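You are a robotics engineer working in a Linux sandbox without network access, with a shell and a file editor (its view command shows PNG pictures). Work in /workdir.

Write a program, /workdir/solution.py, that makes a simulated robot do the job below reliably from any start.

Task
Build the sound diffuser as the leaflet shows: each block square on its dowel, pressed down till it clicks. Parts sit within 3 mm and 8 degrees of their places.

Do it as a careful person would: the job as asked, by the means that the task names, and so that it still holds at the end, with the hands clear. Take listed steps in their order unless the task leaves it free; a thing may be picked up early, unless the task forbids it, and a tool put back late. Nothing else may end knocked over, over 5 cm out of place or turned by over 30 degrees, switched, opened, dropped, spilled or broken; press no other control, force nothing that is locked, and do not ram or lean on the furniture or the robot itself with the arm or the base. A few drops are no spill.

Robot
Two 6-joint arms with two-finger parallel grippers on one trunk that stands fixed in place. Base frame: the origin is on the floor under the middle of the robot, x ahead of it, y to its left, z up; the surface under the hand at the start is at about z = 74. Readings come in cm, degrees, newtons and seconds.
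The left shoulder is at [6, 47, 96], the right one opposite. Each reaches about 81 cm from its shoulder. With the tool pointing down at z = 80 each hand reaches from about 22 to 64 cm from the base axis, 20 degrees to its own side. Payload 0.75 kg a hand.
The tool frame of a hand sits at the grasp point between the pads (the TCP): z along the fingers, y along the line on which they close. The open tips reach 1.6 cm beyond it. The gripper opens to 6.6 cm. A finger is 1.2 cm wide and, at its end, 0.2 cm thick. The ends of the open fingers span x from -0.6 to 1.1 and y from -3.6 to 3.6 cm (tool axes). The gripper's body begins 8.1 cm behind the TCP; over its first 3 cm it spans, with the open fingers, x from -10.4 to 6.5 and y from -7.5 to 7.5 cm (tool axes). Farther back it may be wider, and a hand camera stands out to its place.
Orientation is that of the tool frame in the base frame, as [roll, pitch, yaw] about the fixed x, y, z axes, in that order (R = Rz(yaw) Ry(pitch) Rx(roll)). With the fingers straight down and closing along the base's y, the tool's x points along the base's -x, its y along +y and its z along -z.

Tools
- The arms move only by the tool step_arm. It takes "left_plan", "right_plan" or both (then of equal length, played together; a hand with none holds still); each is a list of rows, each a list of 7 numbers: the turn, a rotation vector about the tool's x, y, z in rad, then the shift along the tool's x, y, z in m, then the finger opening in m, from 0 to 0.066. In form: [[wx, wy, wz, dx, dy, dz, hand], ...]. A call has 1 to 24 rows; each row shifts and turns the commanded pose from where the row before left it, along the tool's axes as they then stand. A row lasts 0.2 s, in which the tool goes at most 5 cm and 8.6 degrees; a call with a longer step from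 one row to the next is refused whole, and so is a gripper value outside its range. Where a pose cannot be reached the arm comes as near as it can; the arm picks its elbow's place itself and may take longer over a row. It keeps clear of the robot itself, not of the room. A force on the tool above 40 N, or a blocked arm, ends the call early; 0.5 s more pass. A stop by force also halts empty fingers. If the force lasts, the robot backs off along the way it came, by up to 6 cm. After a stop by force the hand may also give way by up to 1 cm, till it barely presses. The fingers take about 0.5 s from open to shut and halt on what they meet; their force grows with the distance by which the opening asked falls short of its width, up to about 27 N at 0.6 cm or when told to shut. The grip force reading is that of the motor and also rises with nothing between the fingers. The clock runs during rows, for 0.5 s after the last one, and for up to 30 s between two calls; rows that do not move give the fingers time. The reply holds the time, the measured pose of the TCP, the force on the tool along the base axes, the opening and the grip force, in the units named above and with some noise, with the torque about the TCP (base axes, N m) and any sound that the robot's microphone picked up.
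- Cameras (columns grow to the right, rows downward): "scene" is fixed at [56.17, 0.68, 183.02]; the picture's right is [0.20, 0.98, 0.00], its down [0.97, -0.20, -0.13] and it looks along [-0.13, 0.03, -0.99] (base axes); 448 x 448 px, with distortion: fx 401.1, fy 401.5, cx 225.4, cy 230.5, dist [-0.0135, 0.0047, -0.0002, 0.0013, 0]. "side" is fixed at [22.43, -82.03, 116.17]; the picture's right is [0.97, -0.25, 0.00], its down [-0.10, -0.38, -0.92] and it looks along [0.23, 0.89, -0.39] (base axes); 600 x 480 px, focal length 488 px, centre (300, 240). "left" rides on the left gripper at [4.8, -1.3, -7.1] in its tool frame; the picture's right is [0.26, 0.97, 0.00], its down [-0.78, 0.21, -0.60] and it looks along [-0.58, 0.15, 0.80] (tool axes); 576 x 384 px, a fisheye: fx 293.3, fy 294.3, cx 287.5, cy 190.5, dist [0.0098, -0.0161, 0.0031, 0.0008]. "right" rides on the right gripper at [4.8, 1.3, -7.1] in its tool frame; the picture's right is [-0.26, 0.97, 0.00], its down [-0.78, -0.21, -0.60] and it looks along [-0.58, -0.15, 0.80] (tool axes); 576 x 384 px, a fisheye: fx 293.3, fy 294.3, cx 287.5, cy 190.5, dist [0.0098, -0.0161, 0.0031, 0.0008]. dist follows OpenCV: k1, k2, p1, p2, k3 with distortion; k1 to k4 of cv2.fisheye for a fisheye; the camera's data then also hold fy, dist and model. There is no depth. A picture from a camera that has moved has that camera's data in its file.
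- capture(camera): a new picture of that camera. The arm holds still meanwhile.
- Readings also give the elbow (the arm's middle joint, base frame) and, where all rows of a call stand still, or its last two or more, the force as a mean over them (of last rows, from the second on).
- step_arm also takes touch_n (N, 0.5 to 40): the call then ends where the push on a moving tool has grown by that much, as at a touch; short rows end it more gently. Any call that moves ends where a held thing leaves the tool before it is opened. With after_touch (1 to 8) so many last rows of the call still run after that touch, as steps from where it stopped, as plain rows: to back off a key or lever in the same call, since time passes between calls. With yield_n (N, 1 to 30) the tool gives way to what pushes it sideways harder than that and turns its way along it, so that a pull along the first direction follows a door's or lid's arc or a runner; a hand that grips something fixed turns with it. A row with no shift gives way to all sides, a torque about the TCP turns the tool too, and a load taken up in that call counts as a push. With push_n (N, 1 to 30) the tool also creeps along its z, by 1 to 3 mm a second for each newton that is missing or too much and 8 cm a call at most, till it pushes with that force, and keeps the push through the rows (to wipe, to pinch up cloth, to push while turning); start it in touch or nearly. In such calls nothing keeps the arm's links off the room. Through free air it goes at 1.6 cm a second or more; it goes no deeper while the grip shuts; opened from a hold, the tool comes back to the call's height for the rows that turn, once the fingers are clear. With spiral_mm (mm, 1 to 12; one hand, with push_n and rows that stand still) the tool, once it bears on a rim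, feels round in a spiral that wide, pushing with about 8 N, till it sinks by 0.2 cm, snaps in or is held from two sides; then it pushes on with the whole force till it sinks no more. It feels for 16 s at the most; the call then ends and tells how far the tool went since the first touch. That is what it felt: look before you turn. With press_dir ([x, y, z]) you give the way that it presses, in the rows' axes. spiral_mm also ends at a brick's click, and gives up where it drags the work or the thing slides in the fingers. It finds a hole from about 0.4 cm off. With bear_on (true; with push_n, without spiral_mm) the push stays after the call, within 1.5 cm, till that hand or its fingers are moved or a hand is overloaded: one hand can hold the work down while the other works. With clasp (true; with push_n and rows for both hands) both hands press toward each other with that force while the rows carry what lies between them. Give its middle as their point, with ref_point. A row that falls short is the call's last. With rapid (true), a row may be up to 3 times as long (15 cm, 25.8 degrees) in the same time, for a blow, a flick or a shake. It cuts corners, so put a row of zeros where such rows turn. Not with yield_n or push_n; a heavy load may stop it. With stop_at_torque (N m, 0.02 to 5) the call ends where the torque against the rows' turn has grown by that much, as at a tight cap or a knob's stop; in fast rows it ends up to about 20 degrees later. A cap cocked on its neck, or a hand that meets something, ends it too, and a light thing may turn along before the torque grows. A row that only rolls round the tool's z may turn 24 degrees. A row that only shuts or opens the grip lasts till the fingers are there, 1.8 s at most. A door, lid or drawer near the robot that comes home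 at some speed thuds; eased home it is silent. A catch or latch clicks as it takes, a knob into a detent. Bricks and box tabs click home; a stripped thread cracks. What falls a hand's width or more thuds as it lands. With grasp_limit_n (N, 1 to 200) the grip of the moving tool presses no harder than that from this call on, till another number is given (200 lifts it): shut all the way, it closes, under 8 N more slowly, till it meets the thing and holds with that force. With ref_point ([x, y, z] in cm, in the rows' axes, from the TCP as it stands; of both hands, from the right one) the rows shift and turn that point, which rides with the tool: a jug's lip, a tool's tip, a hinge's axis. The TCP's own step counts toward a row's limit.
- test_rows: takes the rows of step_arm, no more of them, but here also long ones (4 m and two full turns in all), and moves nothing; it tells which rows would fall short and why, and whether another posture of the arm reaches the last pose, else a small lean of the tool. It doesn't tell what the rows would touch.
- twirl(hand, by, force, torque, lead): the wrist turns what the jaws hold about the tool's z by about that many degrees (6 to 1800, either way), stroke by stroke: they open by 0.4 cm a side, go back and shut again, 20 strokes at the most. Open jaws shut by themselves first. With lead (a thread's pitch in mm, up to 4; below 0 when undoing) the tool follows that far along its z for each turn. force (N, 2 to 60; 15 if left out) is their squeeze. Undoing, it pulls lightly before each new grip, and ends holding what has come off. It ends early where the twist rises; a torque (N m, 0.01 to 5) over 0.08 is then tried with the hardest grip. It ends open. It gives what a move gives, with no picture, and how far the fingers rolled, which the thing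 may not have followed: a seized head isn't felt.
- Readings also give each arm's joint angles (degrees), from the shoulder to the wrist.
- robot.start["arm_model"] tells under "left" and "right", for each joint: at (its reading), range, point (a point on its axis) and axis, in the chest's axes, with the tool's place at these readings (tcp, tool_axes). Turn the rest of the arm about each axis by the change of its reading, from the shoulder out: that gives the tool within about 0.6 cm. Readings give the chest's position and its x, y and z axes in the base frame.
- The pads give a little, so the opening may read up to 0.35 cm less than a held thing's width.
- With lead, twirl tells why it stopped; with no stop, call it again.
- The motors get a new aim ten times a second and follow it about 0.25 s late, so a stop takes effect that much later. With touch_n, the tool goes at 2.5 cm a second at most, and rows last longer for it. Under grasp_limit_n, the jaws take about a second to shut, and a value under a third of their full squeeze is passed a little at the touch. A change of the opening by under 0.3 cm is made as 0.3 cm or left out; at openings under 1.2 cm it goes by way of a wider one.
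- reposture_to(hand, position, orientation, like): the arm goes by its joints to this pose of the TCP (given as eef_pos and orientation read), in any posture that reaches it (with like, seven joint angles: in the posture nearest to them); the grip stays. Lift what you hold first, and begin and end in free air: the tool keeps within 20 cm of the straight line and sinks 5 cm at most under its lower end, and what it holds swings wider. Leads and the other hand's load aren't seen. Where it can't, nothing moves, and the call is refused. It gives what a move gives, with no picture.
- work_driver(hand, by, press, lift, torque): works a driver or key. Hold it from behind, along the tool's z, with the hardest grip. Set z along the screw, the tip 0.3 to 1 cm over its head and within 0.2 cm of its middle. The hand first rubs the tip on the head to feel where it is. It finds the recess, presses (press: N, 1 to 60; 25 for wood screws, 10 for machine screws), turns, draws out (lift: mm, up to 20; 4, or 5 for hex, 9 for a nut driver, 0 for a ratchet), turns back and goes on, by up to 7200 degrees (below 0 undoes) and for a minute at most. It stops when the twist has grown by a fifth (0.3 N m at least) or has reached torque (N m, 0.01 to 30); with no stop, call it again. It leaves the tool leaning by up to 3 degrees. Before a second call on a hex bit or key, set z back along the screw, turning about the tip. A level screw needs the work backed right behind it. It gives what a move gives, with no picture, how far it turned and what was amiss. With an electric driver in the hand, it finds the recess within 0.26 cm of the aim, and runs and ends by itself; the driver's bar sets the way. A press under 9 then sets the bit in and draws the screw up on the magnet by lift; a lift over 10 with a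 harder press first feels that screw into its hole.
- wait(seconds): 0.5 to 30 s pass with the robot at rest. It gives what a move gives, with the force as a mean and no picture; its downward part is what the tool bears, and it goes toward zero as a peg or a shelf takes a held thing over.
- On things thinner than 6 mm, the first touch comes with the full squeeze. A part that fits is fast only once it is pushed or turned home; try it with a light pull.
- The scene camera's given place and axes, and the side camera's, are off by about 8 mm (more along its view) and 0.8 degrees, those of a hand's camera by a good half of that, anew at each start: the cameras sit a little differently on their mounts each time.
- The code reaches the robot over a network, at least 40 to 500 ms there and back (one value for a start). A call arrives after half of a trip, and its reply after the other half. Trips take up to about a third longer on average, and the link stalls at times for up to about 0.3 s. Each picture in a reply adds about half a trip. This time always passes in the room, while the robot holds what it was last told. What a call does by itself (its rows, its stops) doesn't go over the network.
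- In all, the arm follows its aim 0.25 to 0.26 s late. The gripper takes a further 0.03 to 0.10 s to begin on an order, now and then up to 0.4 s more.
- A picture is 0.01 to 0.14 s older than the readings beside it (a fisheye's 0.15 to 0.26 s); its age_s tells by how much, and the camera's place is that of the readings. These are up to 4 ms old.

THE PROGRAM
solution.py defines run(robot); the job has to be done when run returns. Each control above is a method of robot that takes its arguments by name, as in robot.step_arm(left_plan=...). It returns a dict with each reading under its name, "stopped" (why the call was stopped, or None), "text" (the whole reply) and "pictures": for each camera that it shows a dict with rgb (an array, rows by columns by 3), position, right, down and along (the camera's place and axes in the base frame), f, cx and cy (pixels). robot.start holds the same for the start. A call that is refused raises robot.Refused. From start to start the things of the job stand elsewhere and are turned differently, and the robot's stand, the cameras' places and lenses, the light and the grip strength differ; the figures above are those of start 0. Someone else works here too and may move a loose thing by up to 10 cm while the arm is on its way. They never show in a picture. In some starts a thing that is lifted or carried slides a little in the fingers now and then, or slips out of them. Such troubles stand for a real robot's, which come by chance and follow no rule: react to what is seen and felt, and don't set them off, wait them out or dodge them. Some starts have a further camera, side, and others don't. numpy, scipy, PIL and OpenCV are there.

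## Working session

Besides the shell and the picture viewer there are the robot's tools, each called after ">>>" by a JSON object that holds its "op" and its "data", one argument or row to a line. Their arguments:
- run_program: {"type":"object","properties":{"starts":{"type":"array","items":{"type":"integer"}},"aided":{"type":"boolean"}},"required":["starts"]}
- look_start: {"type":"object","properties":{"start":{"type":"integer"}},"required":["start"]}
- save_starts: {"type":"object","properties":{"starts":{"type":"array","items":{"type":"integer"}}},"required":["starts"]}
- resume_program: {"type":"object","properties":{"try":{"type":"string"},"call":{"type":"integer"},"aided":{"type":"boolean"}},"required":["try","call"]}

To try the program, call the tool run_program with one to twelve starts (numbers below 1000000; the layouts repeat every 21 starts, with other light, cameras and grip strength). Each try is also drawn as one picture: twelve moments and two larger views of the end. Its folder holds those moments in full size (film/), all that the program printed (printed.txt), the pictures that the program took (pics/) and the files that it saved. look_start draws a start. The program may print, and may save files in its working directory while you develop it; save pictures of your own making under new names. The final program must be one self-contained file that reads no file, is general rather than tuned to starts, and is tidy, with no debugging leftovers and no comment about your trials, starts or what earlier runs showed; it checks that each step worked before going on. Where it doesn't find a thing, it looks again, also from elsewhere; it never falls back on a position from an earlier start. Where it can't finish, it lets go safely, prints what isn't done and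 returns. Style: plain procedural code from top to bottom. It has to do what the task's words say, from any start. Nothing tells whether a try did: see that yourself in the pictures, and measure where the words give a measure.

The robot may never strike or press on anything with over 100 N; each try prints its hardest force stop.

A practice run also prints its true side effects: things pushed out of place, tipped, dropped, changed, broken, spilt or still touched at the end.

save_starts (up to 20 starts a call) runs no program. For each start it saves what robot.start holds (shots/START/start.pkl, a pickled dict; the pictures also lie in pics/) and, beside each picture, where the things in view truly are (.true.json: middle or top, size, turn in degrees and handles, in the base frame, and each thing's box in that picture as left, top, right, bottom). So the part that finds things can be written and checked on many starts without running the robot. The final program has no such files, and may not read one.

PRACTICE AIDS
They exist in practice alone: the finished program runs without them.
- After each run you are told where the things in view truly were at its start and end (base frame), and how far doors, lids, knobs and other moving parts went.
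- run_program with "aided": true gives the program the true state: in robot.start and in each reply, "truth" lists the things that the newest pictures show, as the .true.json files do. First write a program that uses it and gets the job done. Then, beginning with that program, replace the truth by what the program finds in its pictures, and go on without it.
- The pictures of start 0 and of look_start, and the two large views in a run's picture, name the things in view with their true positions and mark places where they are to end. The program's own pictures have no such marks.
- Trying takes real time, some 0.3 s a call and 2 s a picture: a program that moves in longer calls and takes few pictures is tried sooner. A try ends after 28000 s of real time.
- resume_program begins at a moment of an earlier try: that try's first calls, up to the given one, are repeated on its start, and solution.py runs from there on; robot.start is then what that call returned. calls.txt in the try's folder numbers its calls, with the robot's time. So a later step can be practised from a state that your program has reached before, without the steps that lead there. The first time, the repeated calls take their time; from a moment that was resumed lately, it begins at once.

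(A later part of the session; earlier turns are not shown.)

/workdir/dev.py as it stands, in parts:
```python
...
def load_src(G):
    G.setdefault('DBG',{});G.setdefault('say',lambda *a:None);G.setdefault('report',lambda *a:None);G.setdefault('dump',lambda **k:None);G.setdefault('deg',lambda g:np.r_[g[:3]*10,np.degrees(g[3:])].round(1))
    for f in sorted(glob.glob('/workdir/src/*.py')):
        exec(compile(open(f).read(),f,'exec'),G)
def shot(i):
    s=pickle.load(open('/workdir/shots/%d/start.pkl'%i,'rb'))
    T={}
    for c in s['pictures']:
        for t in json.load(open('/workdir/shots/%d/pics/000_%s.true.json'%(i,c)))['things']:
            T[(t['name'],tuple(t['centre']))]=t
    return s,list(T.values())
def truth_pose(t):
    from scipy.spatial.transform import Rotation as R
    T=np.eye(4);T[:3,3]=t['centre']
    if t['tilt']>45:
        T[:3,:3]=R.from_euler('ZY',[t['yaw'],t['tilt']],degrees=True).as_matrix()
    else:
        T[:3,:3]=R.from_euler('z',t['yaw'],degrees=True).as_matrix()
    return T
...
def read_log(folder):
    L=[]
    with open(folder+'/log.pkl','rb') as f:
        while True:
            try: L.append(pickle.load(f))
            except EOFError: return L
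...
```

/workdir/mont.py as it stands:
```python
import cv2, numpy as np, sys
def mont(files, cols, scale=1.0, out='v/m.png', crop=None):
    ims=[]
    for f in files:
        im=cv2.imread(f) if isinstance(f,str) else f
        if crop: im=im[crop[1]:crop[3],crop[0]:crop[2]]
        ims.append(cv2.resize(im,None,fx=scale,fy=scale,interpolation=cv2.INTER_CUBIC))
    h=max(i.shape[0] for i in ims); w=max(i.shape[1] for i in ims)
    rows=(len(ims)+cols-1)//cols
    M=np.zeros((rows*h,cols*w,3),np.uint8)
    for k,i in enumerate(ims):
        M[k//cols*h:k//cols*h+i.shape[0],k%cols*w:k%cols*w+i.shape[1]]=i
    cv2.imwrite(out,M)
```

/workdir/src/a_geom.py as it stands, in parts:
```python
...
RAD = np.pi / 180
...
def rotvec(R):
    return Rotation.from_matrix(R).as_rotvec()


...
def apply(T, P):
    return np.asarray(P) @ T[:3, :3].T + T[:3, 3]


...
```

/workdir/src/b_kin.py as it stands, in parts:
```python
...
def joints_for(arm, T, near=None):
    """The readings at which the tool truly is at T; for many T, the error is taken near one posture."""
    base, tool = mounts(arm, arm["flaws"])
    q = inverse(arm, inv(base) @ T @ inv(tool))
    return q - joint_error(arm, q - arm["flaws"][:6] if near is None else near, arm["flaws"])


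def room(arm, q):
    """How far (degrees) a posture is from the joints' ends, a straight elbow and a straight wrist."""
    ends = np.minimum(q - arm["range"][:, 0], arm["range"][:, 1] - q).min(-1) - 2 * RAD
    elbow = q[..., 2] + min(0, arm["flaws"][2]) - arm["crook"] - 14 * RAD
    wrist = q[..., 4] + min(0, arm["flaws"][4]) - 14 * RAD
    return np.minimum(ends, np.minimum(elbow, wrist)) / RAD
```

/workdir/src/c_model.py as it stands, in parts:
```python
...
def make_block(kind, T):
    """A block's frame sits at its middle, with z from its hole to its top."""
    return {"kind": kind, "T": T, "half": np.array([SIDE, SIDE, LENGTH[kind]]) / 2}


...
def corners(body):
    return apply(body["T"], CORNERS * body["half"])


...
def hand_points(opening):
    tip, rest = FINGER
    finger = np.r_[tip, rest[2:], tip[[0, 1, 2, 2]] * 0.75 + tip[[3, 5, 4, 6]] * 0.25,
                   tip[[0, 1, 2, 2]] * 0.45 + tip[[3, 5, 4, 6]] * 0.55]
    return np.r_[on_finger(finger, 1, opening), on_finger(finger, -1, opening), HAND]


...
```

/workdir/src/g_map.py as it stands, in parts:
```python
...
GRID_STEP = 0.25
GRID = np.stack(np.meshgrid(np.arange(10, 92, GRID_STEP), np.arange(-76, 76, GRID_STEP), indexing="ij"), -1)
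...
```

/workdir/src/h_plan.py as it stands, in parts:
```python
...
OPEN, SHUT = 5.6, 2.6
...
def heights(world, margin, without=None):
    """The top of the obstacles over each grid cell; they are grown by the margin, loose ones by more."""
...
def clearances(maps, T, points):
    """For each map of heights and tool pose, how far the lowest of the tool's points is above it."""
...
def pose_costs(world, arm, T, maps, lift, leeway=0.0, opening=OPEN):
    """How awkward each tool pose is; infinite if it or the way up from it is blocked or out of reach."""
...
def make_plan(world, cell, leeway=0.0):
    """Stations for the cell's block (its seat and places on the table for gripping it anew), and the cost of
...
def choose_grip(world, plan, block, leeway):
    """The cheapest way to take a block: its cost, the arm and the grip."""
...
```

View /workdir/runs/012_start21/film.png

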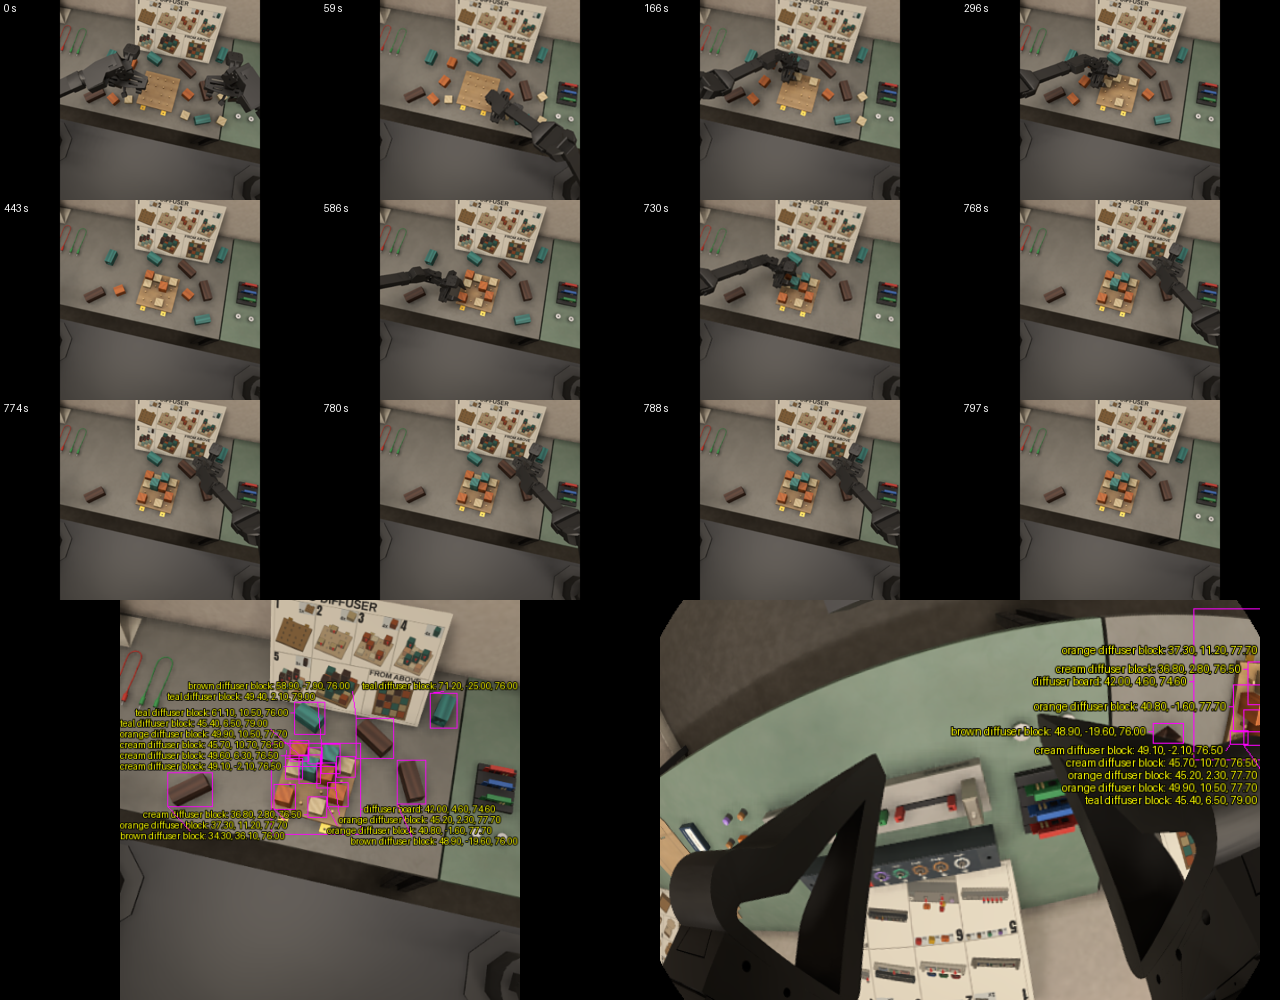

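```bash
cd /workdir; grep -v "try \|^      \[\|WRONG\|hold change.*True" runs/012_start21/out.txt | cut -c1-200 | sed -n '125,330p'
```

```text
      STOP ['clock: 434.8', "left joints allow a turn about the tool's z of: [270.0, -80.0]", 'stopped in row 14 (left hand): the held thing left the tool; the commanded pose is now the measured one']
SETBACK the left arm was stopped
  SEEK ['orange']
      travel left [ 26.  50. 105.] k 2 len 70 risk 0.0 fault 0.00 goal [ -8.8  -29.15 120.     0.64  92.03  -6.51]
  holes [(([39.92, 24.38, 76.  ]), 0.0)]
      travel left [34.82 30.1  82.35] k 2 len 50 risk 0.0 fault 0.00 goal [ 47.09   9.38 143.71 -90.07  30.56  51.62]
  FETCH (1, 0) orange [ 45.33 -11.16  76.  ] [ 0.54  0.84 -0.  ] cost 5.8 right grip [-0.8   0.    0.35] [1. 0. 0.] [ 0.  0. -1.] clock 448.7
      travel left [ 26.  50. 105.] k 2 len 49 risk 0.0 fault 0.00 goal [ -8.56 -29.17 120.19   0.52  91.71  -6.35]
      travel right [ 45.52 -10.86  81.2 ] k 2 len 64 risk 0.1 fault 0.00 goal [ 43.42  45.7   66.94  -1.38  67.44 -12.95]
    hover miss [ 4.   1.3  5.7  1.1 -0.2  2.4] moved [-0.7  0.2  0.   0.  -0.   2.3] True
    grip miss [ 2.7 -2.2 -1.1 -0.1  0.1 -0.2] [-0.8 -0.8  1.3]
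    station 89 [ 43. -12.  76.] cost 5.8 seat [inf inf inf inf]
      travel right [ 42.66 -11.77  78.84] k 2 len 14 risk 0.0 fault 0.00 goal [ 44.86  43.18  76.86  -1.57  60.56 -96.93]
    set down miss [ 0.  -0.8 -1.3 -0.1  0.2 -0.1] [1.4 0.9 1.1]
  FETCH (1, 0) orange [ 42.98 -11.94  76.  ] [-0.79  0.61  0.  ] cost 1.8 right grip [-0.32  0.    0.81] [ 0.71  0.   -0.71] [-0.71  0.   -0.71] clock 477.4
      travel right [ 42.33 -11.44  81.2 ] k 2 len 13 risk 0.2 fault 0.00 goal [ 61.37  46.75  77.56 -48.48  71.63 -58.55]
    hover miss [ 3.5 -0.1 -0.9 -0.4 -0.  -0.6] moved [ 0.1 -0.1  0.   0.  -0.  -0.4] True
    grip miss [ 0.9  3.1  0.5  0.2 -0.1 -0.4] [-4.9 -4.7  2.5]
    station 0 [41.74 -1.83 77.7 ] cost 4.2 seat [ inf  inf 4.21 4.21]
      travel right [41.69 -2.01 84.63] k 2 len 35 risk 0.5 fault 0.00 goal [ 42.34  35.98  91.31  61.04  34.65 -92.24]
    line up [0.  0.  1.8] read [1.44 0.04 0.19] seen [0.53 0.71 0.5 ] turn [-0.  -0.  -0.3] [ 1.5  1.9 -1.1]
    level 1.3 foot [-0.46  0.98  6.64] [1.  0.1 1.6]
    press 8 z 78.58 [ 0.7  0.2 12.3] 0
    press 14 z 78.47 [ 3.   3.5 15.2] 1
  FETCH (0, 3) orange [39.92 24.31 76.  ] [-0.58  0.81  0.  ] cost 5.8 left grip [ 0.8  -0.    0.35] [-1.  0.  0.] [-0.  0. -1.] clock 510.8
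      travel right [ 26. -50. 105.] k 2 len 69 risk 0.0 fault 0.00 goal [ -8.   -30.42 120.8   -0.93  90.07  -7.51]
      travel left [39.72 24.59 81.2 ] k 2 len 62 risk 0.1 fault 0.00 goal [ 33.73  24.98 105.97  -0.07  50.96 161.63]
    hover miss [ 2.7 -3.5  5.3 -0.4 -0.9 -0.5] moved [ 0.1 -0.2  0.  -0.   0.  -0.6] True
    grip miss [ 0.1  0.6  0.  -0.2 -0.2  0.1] [-1.4  0.9  1.4]
    station 50 [44. 24. 76.] cost 5.8 seat [inf inf inf inf]
      travel left [44.08 24.19 78.72] k 2 len 11 risk 0.0 fault 0.00 goal [ 31.05  33.46  96.39   0.12  51.86 111.41]
    set down miss [-0.9  0.3 -0.8  0.1  0.3  0.1] [-0.1 -0.4  8. ]
  FETCH (0, 3) orange [44.16 23.95 76.  ] [0.21 0.98 0.  ] cost 1.8 left grip [ 0.32 -0.    0.81] [-0.71  0.   -0.71] [ 0.71 -0.   -0.71] clock 538.9
      travel left [44.34 24.75 81.2 ] k 2 len 17 risk 0.4 fault 0.00 goal [ 11.69  34.86 102.51  56.12  60.99  54.16]
    hover miss [-1.4  1.8  0.2 -0.1  0.4  0.7] moved [-0.2 -0.3  0.  -0.   0.   0.3] True
    grip miss [-0.2 -1.2  2.2 -0.4 -0.   0.2] [-3.9  0.6  2.5]
    station 0 [38.11 11.03 77.7 ] cost 1.3 seat [1.25  inf  inf 1.25]
      travel left [38.09 11.11 81.18] k 2 len 43 risk 0.5 fault 0.00 goal [  33.32   31.57  109.61   75.68   41.82 -119.55]
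    line up [0.  0.  1.8] read [0.32 0.41 1.3 ] seen [0.44 1.21 0.99] turn [-0.7  0.4 -0.5] [ 1.5  0.3 -3.3]
    line up [0.  0.  1.8] read [-0.61  0.74 -1.28] seen [-1.29  1.08 -1.16] turn [-0.3 -0.1  0.1] [ 1.4  0.4 -4. ]
    line up [0.  0.  1.8] read [-0.44  0.7   0.11] seen [-1.31  1.43 -0.08] turn [ 0.  -0.1  0.1] [-2.6  1.3  0.1]
    line up [0.  0.  1.8] read [-0.08 -0.19 -0.28] seen [-0.37  1.01 -0.87] turn [-0.5  0.1 -0.3] [ 1.9 -0.4 -2.8]
    level 1.3 foot [-0.38 -0.38  5.98] [-3.1  1.1  1.9]
    press 8 z 78.86 [ 2.8 -1.1 11.1] 0
    press 14 z 78.76 [-0.4 -1.8 16.3] 1
  SEEK ['brown']
      travel left [ 26.  50. 105.] k 2 len 63 risk 0.0 fault 0.00 goal [ -8.63 -29.42 120.17   0.41  91.89  -6.37]
  FETCH (3, 1) teal [ 33.82 -20.61  76.  ] [ 0.38 -0.92 -0.  ] cost 2.0 right grip [ 0.32 -0.    3.51] [-0.71  0.   -0.71] [ 0.71 -0.   -0.71] clock 591.2
      travel right [ 35.17 -23.86  81.2 ] k 2 len 46 risk 0.0 fault 0.00 goal [ 17.03  26.66 119.02  55.47  57.01  42.91]
    hover miss [ 0.9  1.2  0.6 -0.3 -0.2 -0.4] moved [-0.4  0.9  0.   0.   0.   0.1] True
    grip miss [ 1.  -1.8 -0.3 -0.1 -0.4 -0.1] [-3.  -0.8  3.5]
    station 0 [50.36  2.   78.95] cost 1.2 seat [1.31 1.2   inf  inf]
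      travel right [50.32  1.73 88.48] k 2 len 51 risk 0.5 fault 0.00 goal [ 39.25  49.25  57.41  42.88  49.46 -69.44]
    line up [ 0.08 -0.    5.5 ] read [-0.73  0.87  1.37] seen [ 1.06 -0.46 -0.16] turn [0.3 0.3 0. ] [ 6.5  5.5 -0.9]
    line up [ 0.08 -0.    5.5 ] read [-0.59 -1.14 -2.25] seen [-0.04 -0.69 -0.61] turn [ 0.2 -0.   0.3] [-0.2 -0.7 -2.8]
    level 5.0 foot [ 1.1  -0.11 43.69] [0.1 0.3 0.6]
    line up [0. 0. 3.] read [-0.31 -0.13 -0.01] seen [-0.76 -0.51 -0.61] turn [ 0.1 -0.  -0.1] [-1.8 -0.6  1.4]
    line up [0. 0. 3.] read [-0.11 -0.93 -2.97] seen [-0.93  0.59 -0.37] turn [-0.3 -0.2  0.2] [ 0.1  0.6 -3.1]
    line up [0. 0. 3.] read [-0.15  0.23  0.58] seen [-0.8  -0.27  0.32] turn [ 0.  -0.2  0.2] [-5.5 -3.1 -0.2]
    level 2.5 foot [-1.33 -1.29 18.79] [-0.8 -0.7  1.1]
    line up [0.  0.  1.8] read [ 0.14 -1.78 -0.65] seen [-1.21  0.03 -0.24] turn [ 0.  -0.2 -0.3] [-4.9 -4.4  1.2]
    line up [0.  0.  1.8] read [-0.78 -1.35 -3.2 ] seen [-0.68 -0.87 -1.59] turn [ 0.1 -0.1  0.1] [-0.6 -1.  -2.3]
    line up [0.  0.  1.8] read [ 0.3  -0.08 -0.5 ] seen [-0.07 -0.29 -0.66] turn [-0.  -0.1  0.2] [1.  1.2 0.3]
    level 1.3 foot [ 3.73  2.24 14.86] [-2.9 -3.6  4.2]
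    line up [0.  0.  1.8] read [-1.26  1.26  1.72] seen [-0.29  0.66 -2.15] turn [ 0.  -0.3  0.1] [-5.1 -3.7 -0.2]
    level 1.3 foot [-0.16 -0.36  6.43] [2.2 1.6 1.5]
    press 8 z 82.47 [ 6.1  4.3 12.5] 0
    press 14 z 82.35 [ 5.4  4.5 18.3] 1
  FETCH (2, 2) teal [57.62 34.18 76.  ] [ 0.99 -0.14  0.  ] cost 5.9 left grip [-0.8   0.    0.35] [1. 0. 0.] [ 0.  0. -1.] clock 660.2
      travel right [ 26. -50. 105.] k 2 len 74 risk 0.0 fault 0.00 goal [ -7.82 -30.4  120.76  -1.02  90.17  -7.31]
      travel left [57.96 34.13 81.2 ] k 2 len 56 risk 0.1 fault 0.00 goal [13.93 46.36 65.85  0.37 69.91  8.06]
    hover miss [ 7.1 -1.8 11.1 -0.3 -1.4  0.2] moved [-1.1 -1.   0.   0.  -0.  -0.1] True
    hover miss [ 2.  -1.2  5.9 -0.2 -0.6 -0.3] moved [-1.  -1.4  0.   0.  -0.  -0.1] True
    grip miss [-0.8  0.2 -2.2  0.  -0.2  0.3] [-1.4 -0.3  1.3]
    station 75 [54. 23. 76.] cost 5.9 seat [inf inf inf inf]
      travel left [54.09 23.45 78.94] k 2 len 26 risk 0.0 fault 0.00 goal [ 26.04  48.67  65.92   0.55  67.35 110.9 ]
    set down miss [-2.2 -0.2 -1.2  0.   0.4 -0.1] [ 1.5 -1.4  0.8]
  FETCH (2, 2) teal [54.26 23.02 76.  ] [0.13 0.99 0.  ] cost 1.9 left grip [-0.32  0.    2.36] [ 0.71  0.   -0.71] [-0.71  0.   -0.71] clock 691.6
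      travel left [54.56 25.36 81.2 ] k 2 len 15 risk 0.6 fault 0.00 goal [ 8.66 47.34 76.7  51.3  67.62 67.31]
    hover miss [-4.8 -2.2 -0.3 -0.2  0.5 -0.1] moved [ 0.2  0.8  0.  -0.   0.   0.2] True
    hover miss [ 0.3 -1.2  1.5  0.1  0.  -0.2] moved [ 0.3  0.7  0.  -0.   0.   0.1] True
    grip miss [-0.8  0.4 -1.2 -0.2 -0.2  0. ] [-5.1  1.1  2.1]
    station 0 [46.16  6.3  78.95] cost 1.2 seat [ inf 1.21  inf  inf]
      travel left [46.16  6.73 90.03] k 2 len 57 risk 1.2 fault 0.00 goal [ 32.36  35.01  81.14  52.01  54.75 -87.55]
    line up [0.   0.08 5.5 ] read [0.63 0.17 0.11] seen [ 0.4   1.36 -0.7 ] turn [-0.1  0.1 -0.3] [1.7 0.3 1.7]
    line up [0.   0.08 5.5 ] read [ 2.31 -1.14  0.8 ] seen [0.15 0.85 0.41] turn [-0.1  0.2  0.1] [ 3.  -1.6 -3. ]
    level 5.0 foot [ 1.3   1.88 42.65] [0.3 0.4 0.3]
    line up [-0.08 -0.07  3.  ] read [ 0.05 -0.16  0.  ] seen [-0.24  0.59 -0.63] turn [ 0.2 -0.  -0.3] [ 0.6 -1.  -1.1]
    level 2.5 foot [ 1.54 -2.12 20.96] [ 1.1 -0.1  1.4]
    line up [0.  0.  1.8] read [0.19 0.62 0.26] seen [ 0.43  1.38 -0.32] turn [-0.2  0.3 -0. ] [-3.3  0.6  0.6]
    line up [0.  0.  1.8] read [-0.41 -0.51  0.32] seen [-0.44  0.62 -0.07] turn [-0.1 -0.  -0.2] [-3.   1.9  0.4]
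    level 1.3 foot [ 0.31 -0.57  8.27] [-1.7 -0.3  0.8]
    press 8 z 81.47 [ 4.1 -4.8 10.6] 1
  holes [(([ 72.  , -25.35,  76.  ]), 0.0)]
      travel left [ 26.  50. 105.] k 2 len 64 risk 0.1 fault 0.00 goal [ -8.59 -29.22 120.05   0.49  91.98  -6.26]
      travel right [ 61.39 -20.11  84.24] k 2 len 66 risk 0.0 fault 0.00 goal [ 38.29  48.7   66.01 -49.87  53.93  81.75]
  FETCH (0, 0) teal [ 71.97 -25.36  76.  ] [ 0.98 -0.22  0.  ] cost inf left grip [0.35 0.   0.8 ] [ 0.  0. -1.] [-1.  0. -0.] clock 752.9
  FETCH (0, 0) teal [ 71.97 -25.36  76.  ] [ 0.98 -0.22  0.  ] cost inf left grip [0.35 0.   0.8 ] [ 0.  0. -1.] [-1.  0. -0.] clock 752.9
  FETCH (0, 0) teal [ 71.97 -25.36  76.  ] [ 0.98 -0.22  0.  ] cost inf left grip [0.35 0.   0.8 ] [ 0.  0. -1.] [-1.  0. -0.] clock 752.9
SETBACK no teal block can be taken
  FETCH (0, 0) teal [ 71.97 -25.35  76.  ] [ 0.98 -0.22  0.  ] cost inf left grip [0.35 0.   0.8 ] [ 0.  0. -1.] [-1.  0. -0.] clock 754.9
  FETCH (0, 0) teal [ 71.97 -25.35  76.  ] [ 0.98 -0.22  0.  ] cost inf left grip [0.35 0.   0.8 ] [ 0.  0. -1.] [-1.  0. -0.] clock 754.9
  FETCH (0, 0) teal [ 71.97 -25.35  76.  ] [ 0.98 -0.22  0.  ] cost inf left grip [0.35 0.   0.8 ] [ 0.  0. -1.] [-1.  0. -0.] clock 754.9
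SETBACK no teal block can be taken
  FETCH (0, 0) teal [ 71.97 -25.35  76.  ] [ 0.98 -0.22  0.  ] cost inf left grip [0.35 0.   0.8 ] [ 0.  0. -1.] [-1.  0. -0.] clock 757.0
  FETCH (0, 0) teal [ 71.97 -25.35  76.  ] [ 0.98 -0.22  0.  ] cost inf left grip [0.35 0.   0.8 ] [ 0.  0. -1.] [-1.  0. -0.] clock 757.0
  FETCH (0, 0) teal [ 71.97 -25.35  76.  ] [ 0.98 -0.22  0.  ] cost inf left grip [0.35 0.   0.8 ] [ 0.  0. -1.] [-1.  0. -0.] clock 757.0
SETBACK no teal block can be taken
  FETCH (0, 0) teal [ 71.97 -25.35  76.  ] [ 0.98 -0.22  0.  ] cost inf left grip [0.35 0.   0.8 ] [ 0.  0. -1.] [-1.  0. -0.] clock 759.1
  FETCH (0, 0) teal [ 71.97 -25.35  76.  ] [ 0.98 -0.22  0.  ] cost inf left grip [0.35 0.   0.8 ] [ 0.  0. -1.] [-1.  0. -0.] clock 759.1
  FETCH (0, 0) teal [ 71.97 -25.35  76.  ] [ 0.98 -0.22  0.  ] cost inf left grip [0.35 0.   0.8 ] [ 0.  0. -1.] [-1.  0. -0.] clock 759.1
SETBACK no teal block can be taken
  FETCH (0, 0) teal [ 71.97 -25.35  76.  ] [ 0.98 -0.22  0.  ] cost inf left grip [0.35 0.   0.8 ] [ 0.  0. -1.] [-1.  0. -0.] clock 761.1
  FETCH (0, 0) teal [ 71.97 -25.35  76.  ] [ 0.98 -0.22  0.  ] cost inf left grip [0.35 0.   0.8 ] [ 0.  0. -1.] [-1.  0. -0.] clock 761.1
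  FETCH (0, 0) teal [ 71.97 -25.35  76.  ] [ 0.98 -0.22  0.  ] cost inf left grip [0.35 0.   0.8 ] [ 0.  0. -1.] [-1.  0. -0.] clock 761.1
SETBACK no teal block can be taken
  FETCH (0, 0) teal [ 71.96 -25.35  76.  ] [ 0.98 -0.22  0.  ] cost inf left grip [0.35 0.   0.8 ] [ 0.  0. -1.] [-1.  0. -0.] clock 763.1
  FETCH (0, 0) teal [ 71.96 -25.35  76.  ] [ 0.98 -0.22  0.  ] cost inf left grip [0.35 0.   0.8 ] [ 0.  0. -1.] [-1.  0. -0.] clock 763.1
  FETCH (0, 0) teal [ 71.96 -25.35  76.  ] [ 0.98 -0.22  0.  ] cost inf left grip [0.35 0.   0.8 ] [ 0.  0. -1.] [-1.  0. -0.] clock 763.1
SETBACK no teal block can be taken
  FETCH (0, 0) teal [ 71.96 -25.35  76.  ] [ 0.98 -0.22  0.  ] cost inf left grip [0.35 0.   0.8 ] [ 0.  0. -1.] [-1.  0. -0.] clock 765.2
  FETCH (0, 0) teal [ 71.96 -25.35  76.  ] [ 0.98 -0.22  0.  ] cost inf left grip [0.35 0.   0.8 ] [ 0.  0. -1.] [-1.  0. -0.] clock 765.2
  FETCH (0, 0) teal [ 71.96 -25.35  76.  ] [ 0.98 -0.22  0.  ] cost inf left grip [0.35 0.   0.8 ] [ 0.  0. -1.] [-1.  0. -0.] clock 765.2
SETBACK no teal block can be taken
  FETCH (0, 0) teal [ 71.96 -25.35  76.  ] [ 0.98 -0.22  0.  ] cost inf left grip [0.35 0.   0.8 ] [ 0.  0. -1.] [-1.  0. -0.] clock 767.3
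  FETCH (0, 0) teal [ 71.96 -25.35  76.  ] [ 0.98 -0.22  0.  ] cost inf left grip [0.35 0.   0.8 ] [ 0.  0. -1.] [-1.  0. -0.] clock 767.3
  FETCH (0, 0) teal [ 71.96 -25.35  76.  ] [ 0.98 -0.22  0.  ] cost inf left grip [0.35 0.   0.8 ] [ 0.  0. -1.] [-1.  0. -0.] clock 767.3
SETBACK no teal block can be taken
  FETCH (0, 0) teal [ 71.96 -25.35  76.  ] [ 0.98 -0.22  0.  ] cost inf left grip [0.35 0.   0.8 ] [ 0.  0. -1.] [-1.  0. -0.] clock 769.3
  FETCH (0, 0) teal [ 71.96 -25.35  76.  ] [ 0.98 -0.22  0.  ] cost inf left grip [0.35 0.   0.8 ] [ 0.  0. -1.] [-1.  0. -0.] clock 769.3
  FETCH (0, 0) teal [ 71.96 -25.35  76.  ] [ 0.98 -0.22  0.  ] cost inf left grip [0.35 0.   0.8 ] [ 0.  0. -1.] [-1.  0. -0.] clock 769.3
SETBACK no teal block can be taken
  FETCH (0, 0) teal [ 71.96 -25.35  76.  ] [ 0.98 -0.22  0.  ] cost inf left grip [0.35 0.   0.8 ] [ 0.  0. -1.] [-1.  0. -0.] clock 771.4
  FETCH (0, 0) teal [ 71.96 -25.35  76.  ] [ 0.98 -0.22  0.  ] cost inf left grip [0.35 0.   0.8 ] [ 0.  0. -1.] [-1.  0. -0.] clock 771.4
  FETCH (0, 0) teal [ 71.96 -25.35  76.  ] [ 0.98 -0.22  0.  ] cost inf left grip [0.35 0.   0.8 ] [ 0.  0. -1.] [-1.  0. -0.] clock 771.4
SETBACK no teal block can be taken
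  FETCH (0, 0) teal [ 71.96 -25.35  76.  ] [ 0.98 -0.22  0.  ] cost inf left grip [0.35 0.   0.8 ] [ 0.  0. -1.] [-1.  0. -0.] clock 773.5
  FETCH (0, 0) teal [ 71.96 -25.35  76.  ] [ 0.98 -0.22  0.  ] cost inf left grip [0.35 0.   0.8 ] [ 0.  0. -1.] [-1.  0. -0.] clock 773.5
  FETCH (0, 0) teal [ 71.96 -25.35  76.  ] [ 0.98 -0.22  0.  ] cost inf left grip [0.35 0.   0.8 ] [ 0.  0. -1.] [-1.  0. -0.] clock 773.5
SETBACK no teal block can be taken
  FETCH (0, 0) teal [ 71.96 -25.35  76.  ] [ 0.98 -0.22  0.  ] cost inf left grip [0.35 0.   0.8 ] [ 0.  0. -1.] [-1.  0. -0.] clock 775.5
  FETCH (0, 0) teal [ 71.96 -25.35  76.  ] [ 0.98 -0.22  0.  ] cost inf left grip [0.35 0.   0.8 ] [ 0.  0. -1.] [-1.  0. -0.] clock 775.5
  FETCH (0, 0) teal [ 71.96 -25.35  76.  ] [ 0.98 -0.22  0.  ] cost inf left grip [0.35 0.   0.8 ] [ 0.  0. -1.] [-1.  0. -0.] clock 775.5
SETBACK no teal block can be taken
  FETCH (0, 0) teal [ 71.96 -25.35  76.  ] [ 0.98 -0.22  0.  ] cost inf left grip [0.35 0.   0.8 ] [ 0.  0. -1.] [-1.  0. -0.] clock 777.6
  FETCH (0, 0) teal [ 71.96 -25.35  76.  ] [ 0.98 -0.22  0.  ] cost inf left grip [0.35 0.   0.8 ] [ 0.  0. -1.] [-1.  0. -0.] clock 777.6
  FETCH (0, 0) teal [ 71.96 -25.35  76.  ] [ 0.98 -0.22  0.  ] cost inf left grip [0.35 0.   0.8 ] [ 0.  0. -1.] [-1.  0. -0.] clock 777.6
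SETBACK no teal block can be taken
  FETCH (0, 0) teal [ 71.96 -25.35  76.  ] [ 0.98 -0.22  0.  ] cost inf left grip [0.35 0.   0.8 ] [ 0.  0. -1.] [-1.  0. -0.] clock 779.7
  FETCH (0, 0) teal [ 71.96 -25.35  76.  ] [ 0.98 -0.22  0.  ] cost inf left grip [0.35 0.   0.8 ] [ 0.  0. -1.] [-1.  0. -0.] clock 779.7
  FETCH (0, 0) teal [ 71.96 -25.35  76.  ] [ 0.98 -0.22  0.  ] cost inf left grip [0.35 0.   0.8 ] [ 0.  0. -1.] [-1.  0. -0.] clock 779.7
SETBACK no teal block can be taken
  FETCH (0, 0) teal [ 71.96 -25.35  76.  ] [ 0.98 -0.22  0.  ] cost inf left grip [0.35 0.   0.8 ] [ 0.  0. -1.] [-1.  0. -0.] clock 781.8
  FETCH (0, 0) teal [ 71.96 -25.35  76.  ] [ 0.98 -0.22  0.  ] cost inf left grip [0.35 0.   0.8 ] [ 0.  0. -1.] [-1.  0. -0.] clock 781.8
  FETCH (0, 0) teal [ 71.96 -25.35  76.  ] [ 0.98 -0.22  0.  ] cost inf left grip [0.35 0.   0.8 ] [ 0.  0. -1.] [-1.  0. -0.] clock 781.8
SETBACK no teal block can be taken
  FETCH (0, 0) teal [ 71.96 -25.35  76.  ] [ 0.98 -0.22  0.  ] cost inf left grip [0.35 0.   0.8 ] [ 0.  0. -1.] [-1.  0. -0.] clock 783.8
  FETCH (0, 0) teal [ 71.96 -25.35  76.  ] [ 0.98 -0.22  0.  ] cost inf left grip [0.35 0.   0.8 ] [ 0.  0. -1.] [-1.  0. -0.] clock 783.8
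  FETCH (0, 0) teal [ 71.96 -25.35  76.  ] [ 0.98 -0.22  0.  ] cost inf left grip [0.35 0.   0.8 ] [ 0.  0. -1.] [-1.  0. -0.] clock 783.8
SETBACK no teal block can be taken
  FETCH (0, 0) teal [ 71.96 -25.35  76.  ] [ 0.98 -0.22  0.  ] cost inf left grip [0.35 0.   0.8 ] [ 0.  0. -1.] [-1.  0. -0.] clock 785.9
  FETCH (0, 0) teal [ 71.96 -25.35  76.  ] [ 0.98 -0.22  0.  ] cost inf left grip [0.35 0.   0.8 ] [ 0.  0. -1.] [-1.  0. -0.] clock 785.9
  FETCH (0, 0) teal [ 71.96 -25.35  76.  ] [ 0.98 -0.22  0.  ] cost inf left grip [0.35 0.   0.8 ] [ 0.  0. -1.] [-1.  0. -0.] clock 785.9
SETBACK no teal block can be taken
  FETCH (0, 0) teal [ 71.95 -25.35  76.  ] [ 0.98 -0.22  0.  ] cost inf left grip [0.35 0.   0.8 ] [ 0.  0. -1.] [-1.  0. -0.] clock 788.0
  FETCH (0, 0) teal [ 71.95 -25.35  76.  ] [ 0.98 -0.22  0.  ] cost inf left grip [0.35 0.   0.8 ] [ 0.  0. -1.] [-1.  0. -0.] clock 788.0
  FETCH (0, 0) teal [ 71.95 -25.35  76.  ] [ 0.98 -0.22  0.  ] cost inf left grip [0.35 0.   0.8 ] [ 0.  0. -1.] [-1.  0. -0.] clock 788.0
SETBACK no teal block can be taken
  FETCH (0, 0) teal [ 71.95 -25.35  76.  ] [ 0.98 -0.22  0.  ] cost inf left grip [0.35 0.   0.8 ] [ 0.  0. -1.] [-1.  0. -0.] clock 790.0
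  FETCH (0, 0) teal [ 71.95 -25.35  76.  ] [ 0.98 -0.22  0.  ] cost inf left grip [0.35 0.   0.8 ] [ 0.  0. -1.] [-1.  0. -0.] clock 790.0
  FETCH (0, 0) teal [ 71.95 -25.35  76.  ] [ 0.98 -0.22  0.  ] cost inf left grip [0.35 0.   0.8 ] [ 0.  0. -1.] [-1.  0. -0.] clock 790.0
SETBACK no teal block can be taken
      travel right [ 26. -50. 105.] k 2 len 67 risk 0.0 fault 0.00 goal [ -8.03 -30.4  120.92  -0.99  89.99  -7.57]
```

```bash
cd /workdir; ls -l --time-style=full-iso runs/012_start21/k000.jpg runs/012_start21/k158.jpg runs/012_start21/film.png | cut -c24-; du -sh runs/012_start21; df -h . | tail -1; grep -n "^      \[" runs/012_start21/out.txt | sed -n '1,30p' | cut -c1-120
```

```text
t 1011339 1970-01-01 00:00:00.000000000 +0000 runs/012_start21/film.png
t   57662 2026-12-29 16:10:54.620521443 +0000 runs/012_start21/k000.jpg
t   54043 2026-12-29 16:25:40.592012889 +0000 runs/012_start21/k158.jpg
59M	runs/012_start21
/dev/vda        252G  2.1G   80G   3% /
16:      [0] scene known 16 right 16 vague [] wrong [] sup 344/358
17:      [1] left known 16 right 12 vague [] wrong [] sup 446/513
18:      [2] left known 16 right 11 vague [] wrong [] sup 553/607
19:      [3] left known 16 right 10 vague [] wrong [] sup 589/682
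20:      [4] left known 16 right 8 vague [] wrong [] sup 385/438
21:      [5] right known 16 right 11 vague [] wrong [] sup 335/352
22:      [6] right known 16 right 12 vague [] wrong [] sup 616/642
23:      [7] right known 16 right 12 vague [14] wrong [] sup 550/627
24:      [8] right known 16 right 8 vague [] wrong [] sup 337/352
25:      [9] scene known 16 right 16 vague [] wrong [] sup 337/355
26:      [10] scene known 16 right 16 vague [] wrong [] sup 337/355
29:      [11] right known 16 right 4 vague [] wrong [] sup 279/290
32:      [12] right known 15 right 2 vague [] wrong [] sup 111/115
36:      [13] right known 15 right 5 vague [] wrong [] sup 285/294
38:      [14] right known 15 right 5 vague [] wrong [] sup 273/290
42:      ['heard: snap']
44:      [15] right known 16 right 7 vague [] wrong [] sup 463/511
45:      [16] scene known 16 right 11 vague [] wrong [] sup 198/209
49:      [17] left known 16 right 4 vague [] wrong [] sup 296/351
52:      [18] left known 15 right 3 vague [] wrong [] sup 121/132
56:      [19] left known 15 right 5 vague [] wrong [] sup 184/206
58:      [20] left known 15 right 6 vague [] wrong [] sup 205/239
62:      [21] left known 15 right 6 vague [] wrong [] sup 201/240
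65:      [22] left known 15 right 6 vague [] wrong [] sup 206/237
69:      [23] left known 15 right 6 vague [] wrong [] sup 201/241
72:      [24] left known 15 right 6 vague [] wrong [] sup 205/241
76:      [25] left known 15 right 6 vague [] wrong [] sup 203/233
79:      [26] left known 15 right 6 vague [] wrong [] sup 206/239
82:      [27] left known 15 right 6 vague [14] wrong [] sup 208/249
85:      [28] left known 15 right 6 vague [] wrong [] sup 207/246
```

```bash
cd /workdir; cat > t20.py <<'E'
from dev import *
load_src(globals())
L=[l for l in read_log('runs/012_start21') if l['what']=='look']
l=L[-1];print(l['leaflet']['foot'][:3,3],rotvec(l['leaflet']['foot'][:3,:3])/RAD)
for i in range(20):
    s,T=shot(i)
    far=[]
    for t in T:
        if 'block' in t['name']:
            b=make_block(t['name'].split()[0],truth_pose(t));far.append((round(corners(b)[:,0].max(),1),t['name'].split()[0],t['centre'][:2],t['yaw'],t['tilt']))
    far.sort(reverse=True)
    print(i,far[:3],set(t['name'] for t in T if 'diffuser' not in t['name']))
E
python3 t20.py
```

```text
[67.48  2.11 -0.  ] [ 0.    0.   -0.13]
0 [(np.float64(75.3), 'teal', [71.2, -25.0], -12.0, 90), (np.float64(64.5), 'teal', [61.1, 10.5], 64.0, 90), (np.float64(63.4), 'brown', [58.9, -7.9], 55.0, 90)] set()
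1 [(np.float64(78.2), 'brown', [72.9, -30.2], 12.0, 90), (np.float64(64.2), 'orange', [61.4, -20.7], 66.0, 90), (np.float64(64.0), 'teal', [59.8, 19.8], 20.0, 90)] set()
2 [(np.float64(68.0), 'brown', [62.8, 34.4], 172.0, 90), (np.float64(62.9), 'teal', [59.9, 22.7], 73.0, 90), (np.float64(62.5), 'brown', [59.2, -25.7], 106.0, 90)] set()
3 [(np.float64(74.0), 'brown', [70.3, 27.2], 69.0, 90), (np.float64(69.7), 'cream', [67.4, -30.8], 98.0, 0), (np.float64(63.1), 'teal', [58.9, -16.9], 158.0, 90)] set()
4 [(np.float64(65.0), 'brown', [60.5, 40.2], -124.0, 90), (np.float64(63.9), 'brown', [58.5, 28.1], 156.0, 90), (np.float64(63.6), 'brown', [58.5, -18.3], 2.0, 90)] set()
5 [(np.float64(69.3), 'teal', [66.1, 30.2], 70.0, 90), (np.float64(61.5), 'cream', [58.7, 11.6], -49.0, 0), (np.float64(61.4), 'teal', [57.4, -17.2], -8.0, 90)] set()
6 [(np.float64(72.9), 'teal', [69.0, 32.9], -176.0, 90), (np.float64(64.6), 'orange', [62.2, 40.9], 80.0, 90), (np.float64(62.3), 'cream', [59.5, -10.1], 47.0, 0)] set()
7 [(np.float64(72.2), 'cream', [69.8, 37.4], -168.0, 0), (np.float64(64.4), 'brown', [60.3, 20.6], -62.0, 90), (np.float64(62.1), 'teal', [57.9, -19.0], 144.0, 90)] set()
8 [(np.float64(76.9), 'orange', [73.8, -19.5], 53.0, 90), (np.float64(71.5), 'brown', [66.4, 43.6], -141.0, 90), (np.float64(61.2), 'orange', [58.2, 28.6], 16.0, 90)] set()
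9 [(np.float64(73.0), 'cream', [70.3, -28.4], -26.0, 0), (np.float64(65.2), 'brown', [60.0, 34.9], -142.0, 90), (np.float64(63.7), 'cream', [60.9, -29.4], -50.0, 0)] set()
10 [(np.float64(63.5), 'orange', [60.8, 13.9], 70.0, 90), (np.float64(63.2), 'teal', [59.0, 33.8], -34.0, 90), (np.float64(62.7), 'brown', [57.4, 46.3], 151.0, 90)] set()
11 [(np.float64(73.4), 'brown', [68.0, -19.9], 22.0, 90), (np.float64(65.1), 'orange', [62.2, 35.2], -12.0, 90), (np.float64(62.9), 'teal', [59.5, 23.9], -66.0, 90)] set()
12 [(np.float64(73.2), 'brown', [68.1, 25.4], -4.0, 90), (np.float64(67.7), 'brown', [63.8, -34.8], 115.0, 90), (np.float64(57.7), 'orange', [54.6, 13.8], 127.0, 90)] set()
13 [(np.float64(63.8), 'brown', [61.7, 26.4], 91.0, 90), (np.float64(55.5), 'orange', [52.5, 11.6], -57.0, 90), (np.float64(55.1), 'teal', [52.5, 23.3], 80.0, 90)] set()
14 [(np.float64(75.6), 'brown', [72.9, 29.4], 98.0, 90), (np.float64(74.4), 'cream', [71.6, -29.9], -47.0, 0), (np.float64(63.2), 'teal', [60.5, 18.2], 78.0, 90)] set()
15 [(np.float64(72.8), 'brown', [67.7, -18.8], 139.0, 90), (np.float64(71.3), 'teal', [67.1, 36.7], 25.0, 90), (np.float64(60.8), 'brown', [58.8, 31.6], -91.0, 0)] set()
16 [(np.float64(67.3), 'teal', [63.1, 30.2], 162.0, 90), (np.float64(59.1), 'brown', [53.8, -23.1], -170.0, 90), (np.float64(58.0), 'orange', [54.8, 18.7], -135.0, 90)] set()
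17 [(np.float64(70.0), 'brown', [66.6, 29.4], 73.0, 90), (np.float64(63.7), 'teal', [59.8, 37.7], -4.0, 90), (np.float64(60.0), 'cream', [57.2, 29.4], 57.0, 0)] set()
18 [(np.float64(70.8), 'teal', [67.1, 37.8], -58.0, 90), (np.float64(61.1), 'brown', [55.8, 47.9], 168.0, 90), (np.float64(60.6), 'orange', [58.4, -6.9], -95.0, 90)] set()
19 [(np.float64(73.4), 'orange', [71.3, 41.9], 93.0, 90), (np.float64(62.0), 'orange', [59.0, 36.8], 162.0, 90), (np.float64(61.8), 'orange', [58.8, -7.2], -121.0, 90)] set()
```

```bash
cd /workdir; for d in runs/011_*; do echo $d $(ls -l --time-style=+%T $d/log.pkl | awk '{print $6}'); done; cat > t21.py <<'E'
from dev import *
load_src(globals())
L=[l for l in read_log('runs/012_start21') if l['what']=='look']
l=L[-3]
arms={}
for x in L:
    if x['source']!='scene': arms[x['source']]=x['arm']
world=dict(arms=[arms['left'],arms['right']],things=l['things'],board=l['things'][0],leaflet=l['leaflet'],ground=np.ones(GRID.shape[:2]),rng=np.random.default_rng(0),busy=None)
print([ (a['flaws'][:6]/RAD) for a in world['arms']])
plan=make_plan(world,(0,0))
print(plan['onward'].min(1), np.isfinite(plan['value']).sum(),len(plan['value']))
print(plan['onward'])
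for b in l['things']:
    if b['kind']=='teal' and not b['cell']:
        print(b['T'][:3,3],b['T'][:3,2],b['hole'],b['state'],choose_grip(world,plan,b,0)[0])
        maps = [heights(world, 0.15, b), heights(world, 1.0, b)]
        for arm in world['arms']:
            print(pose_costs(world, arm, b["T"] @ plan["grips"], maps, 4.5, 0, OPEN).min(-1))
E
python3 t21.py
```

```text
runs/011_start21 15:44:07
runs/011_start24 15:43:51
runs/011_start25 15:44:16
runs/011_start26 15:43:51
runs/011_start29 15:44:05
runs/011_start31 15:44:04
runs/011_start34 15:43:52
runs/011_start36 15:44:04
runs/011_start41 15:43:49
[array([ 0.05, -0.7 ,  0.86,  0.02, -2.08, -2.16]), array([-0.67, -0.41,  0.28,  1.31, -0.06, -1.1 ])]
[0. 0.] 331 331
[[0.   0.14 0.24 0.02 0.16 0.27 0.33 0.47 0.58 0.18 0.32 0.43 0.79 0.93 1.04 0.56 0.7  0.81 1.43 1.56 1.67 1.2  1.34 1.44 2.26 2.4  2.5  2.19 2.33 2.43 3.42
  3.56 3.66 5.81 3.76 3.86 5.9  6.04 5.22 5.81 5.95 6.06 5.81 5.95 6.06 5.8  5.94 6.04 5.8  5.94 6.04 5.9  5.9  6.22 6.22 6.9   inf  inf]
 [0.   0.14 0.24 0.02 0.16 0.27 0.33 0.47 0.58 0.18 0.32 0.43 0.79 0.93 1.04 0.56 0.7  0.81 1.43 1.56 1.67 1.2  1.34 1.44 2.26 2.4  2.5  2.19 2.33 2.43 3.42
  3.56 3.66 5.81 3.76 3.86 5.9  6.04 5.22 5.81 5.95 6.06 5.81 5.95 6.06 5.8  5.94 6.04 5.8  5.94 6.04 5.9  5.9  6.22 6.22 6.9   inf  inf]]
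[ 71.95 -25.35  76.  ] [ 0.98 -0.22  0.  ] 1.0 loose inf
[inf inf inf inf inf inf inf inf inf inf inf inf inf inf inf inf inf inf inf inf inf inf inf inf inf inf inf inf inf inf inf inf inf inf inf inf inf inf inf
 inf inf inf inf inf inf inf inf inf inf inf inf inf inf inf inf inf inf inf]
[inf inf inf inf inf inf inf inf inf inf inf inf inf inf inf inf inf inf inf inf inf inf inf inf inf inf inf inf inf inf inf inf inf inf inf inf inf inf inf
 inf inf inf inf inf inf inf inf inf inf inf inf inf inf inf inf inf inf inf]
[61.79 10.52 76.  ] [0.43 0.9  0.  ] 2.5 loose inf
[inf inf inf inf inf inf inf inf inf inf inf inf inf inf inf inf inf inf inf inf inf inf inf inf inf inf inf inf inf inf inf inf inf inf inf inf inf inf inf
 inf inf inf inf inf inf inf inf inf inf inf inf inf inf inf inf inf inf inf]
[inf inf inf inf inf inf inf inf inf inf inf inf inf inf inf inf inf inf inf inf inf inf inf inf inf inf inf inf inf inf inf inf inf inf inf inf inf inf inf
 inf inf inf inf inf inf inf inf inf inf inf inf inf inf inf inf inf inf inf]
```

```bash
cd /workdir; cat >> t21.py <<'E'
b=[b for b in l['things'] if b['kind']=='teal' and not b['cell']][0]
maps = [heights(world, 0.15, b), heights(world, 1.0, b)]
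arm=world['arms'][1]
T=(b['T']@plan['grips']).reshape(-1,4,4)
tilt=np.degrees(np.arccos(-T[:,2,2]));q=joints_for(arm,T,np.array([0.6, 0.6, 1.3, 0, 1, 0]))
w=np.linalg.norm(T[:,:3,3]-arm['hand']*T[:,:3,2]-arm['shoulder'],axis=1)
P=hand_points(OPEN)
for k in np.nonzero((tilt<70)&(w<63)&(abs(T[:,2,1])<.1))[0]:
    Q=apply(T[k],P);ij=((Q[:,:2]-GRID[0,0])/GRID_STEP+.5).astype(int);c=Q[:,2]-maps[0][ij[:,0],ij[:,1]]
    print(k,tilt[k].round(),w[k].round(1),q[k]/RAD,room(arm,q[k]).round(1),clearances(maps,T[k],P),P[c.argmin()],Q[c.argmin()])
E
python3 t21.py | tail -8
```

```text
[inf inf inf inf inf inf inf inf inf inf inf inf inf inf inf inf inf inf inf inf inf inf inf inf inf inf inf inf inf inf inf inf inf inf inf inf inf inf inf
 inf inf inf inf inf inf inf inf inf inf inf inf inf inf inf inf inf inf inf]
204 25.0 62.3 [ 23.07  78.58  13.82 -16.53  67.57  39.57] -11.4 [np.float32(-1.6887283), np.float32(-6.093582)] [-1.5  5.3 -5.3] [ 72.25 -19.98  82.31]
210 25.0 61.8 [  23.43   78.79   13.82  -16.7    67.93 -139.98] -11.4 [np.float32(-4.693878), np.float32(-6.315857)] [ 3.  -5.5 -4. ] [ 73.53 -20.07  81.47]
212 40.0 58.7 [ 25.7   67.16  42.74 -36.96  42.48  59.64] 0.8 [np.float32(-0.7850342), np.float32(-6.1878204)] [ 2.1  5.2 -3.3] [ 69.23 -19.4   78.02]
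218 40.0 58.3 [  26.05   66.82   44.12  -37.58   42.27 -119.22] 1.2 [np.float32(-2.8673553), np.float32(-4.6572723)] [ 2.1 -5.2 -3.3] [ 71.84 -19.99  80.27]
220 55.0 56.2 [ 28.07  64.36  57.07 -74.07  33.57  96.4 ] 3.6 [np.float32(-1.0157776), np.float32(-6.761978)] [ 2.1  5.2 -3.3] [ 68.85 -19.32  76.92]
226 55.0 56.0 [ 28.39  64.64  57.4  -74.23  33.91 -82.96] 3.4 [np.float32(-1.6148148), np.float32(-4.8341675)] [ 2.1 -5.2 -3.3] [ 70.81 -19.76  79.79]
```

```bash
cd /workdir; python3 -c "
from mont import mont
import glob
mont(['runs/012_start21/k%03d.jpg'%i for i in (17,18,20,138)],2,0.9,'v/a.png')"; grep -n "holes\|\[13[5-9]\]" runs/012_start21/out.txt | head -12
```

```text
282:  holes [(([39.92, 24.38, 76.  ]), 0.0)]
473:      [135] left known 14 right 8 vague [] wrong [2] sup 214/267
477:      [136] left known 14 right 8 vague [] wrong [2] sup 213/265
483:      [137] left known 15 right 9 vague [2, 15] wrong [] sup 378/448
485:      [138] scene known 16 right 11 vague [] wrong [] sup 200/207
486:  holes [(([ 72.  , -25.35,  76.  ]), 0.0)]
489:      [139] right known 16 right 1 vague [] wrong [] sup 95/97
```

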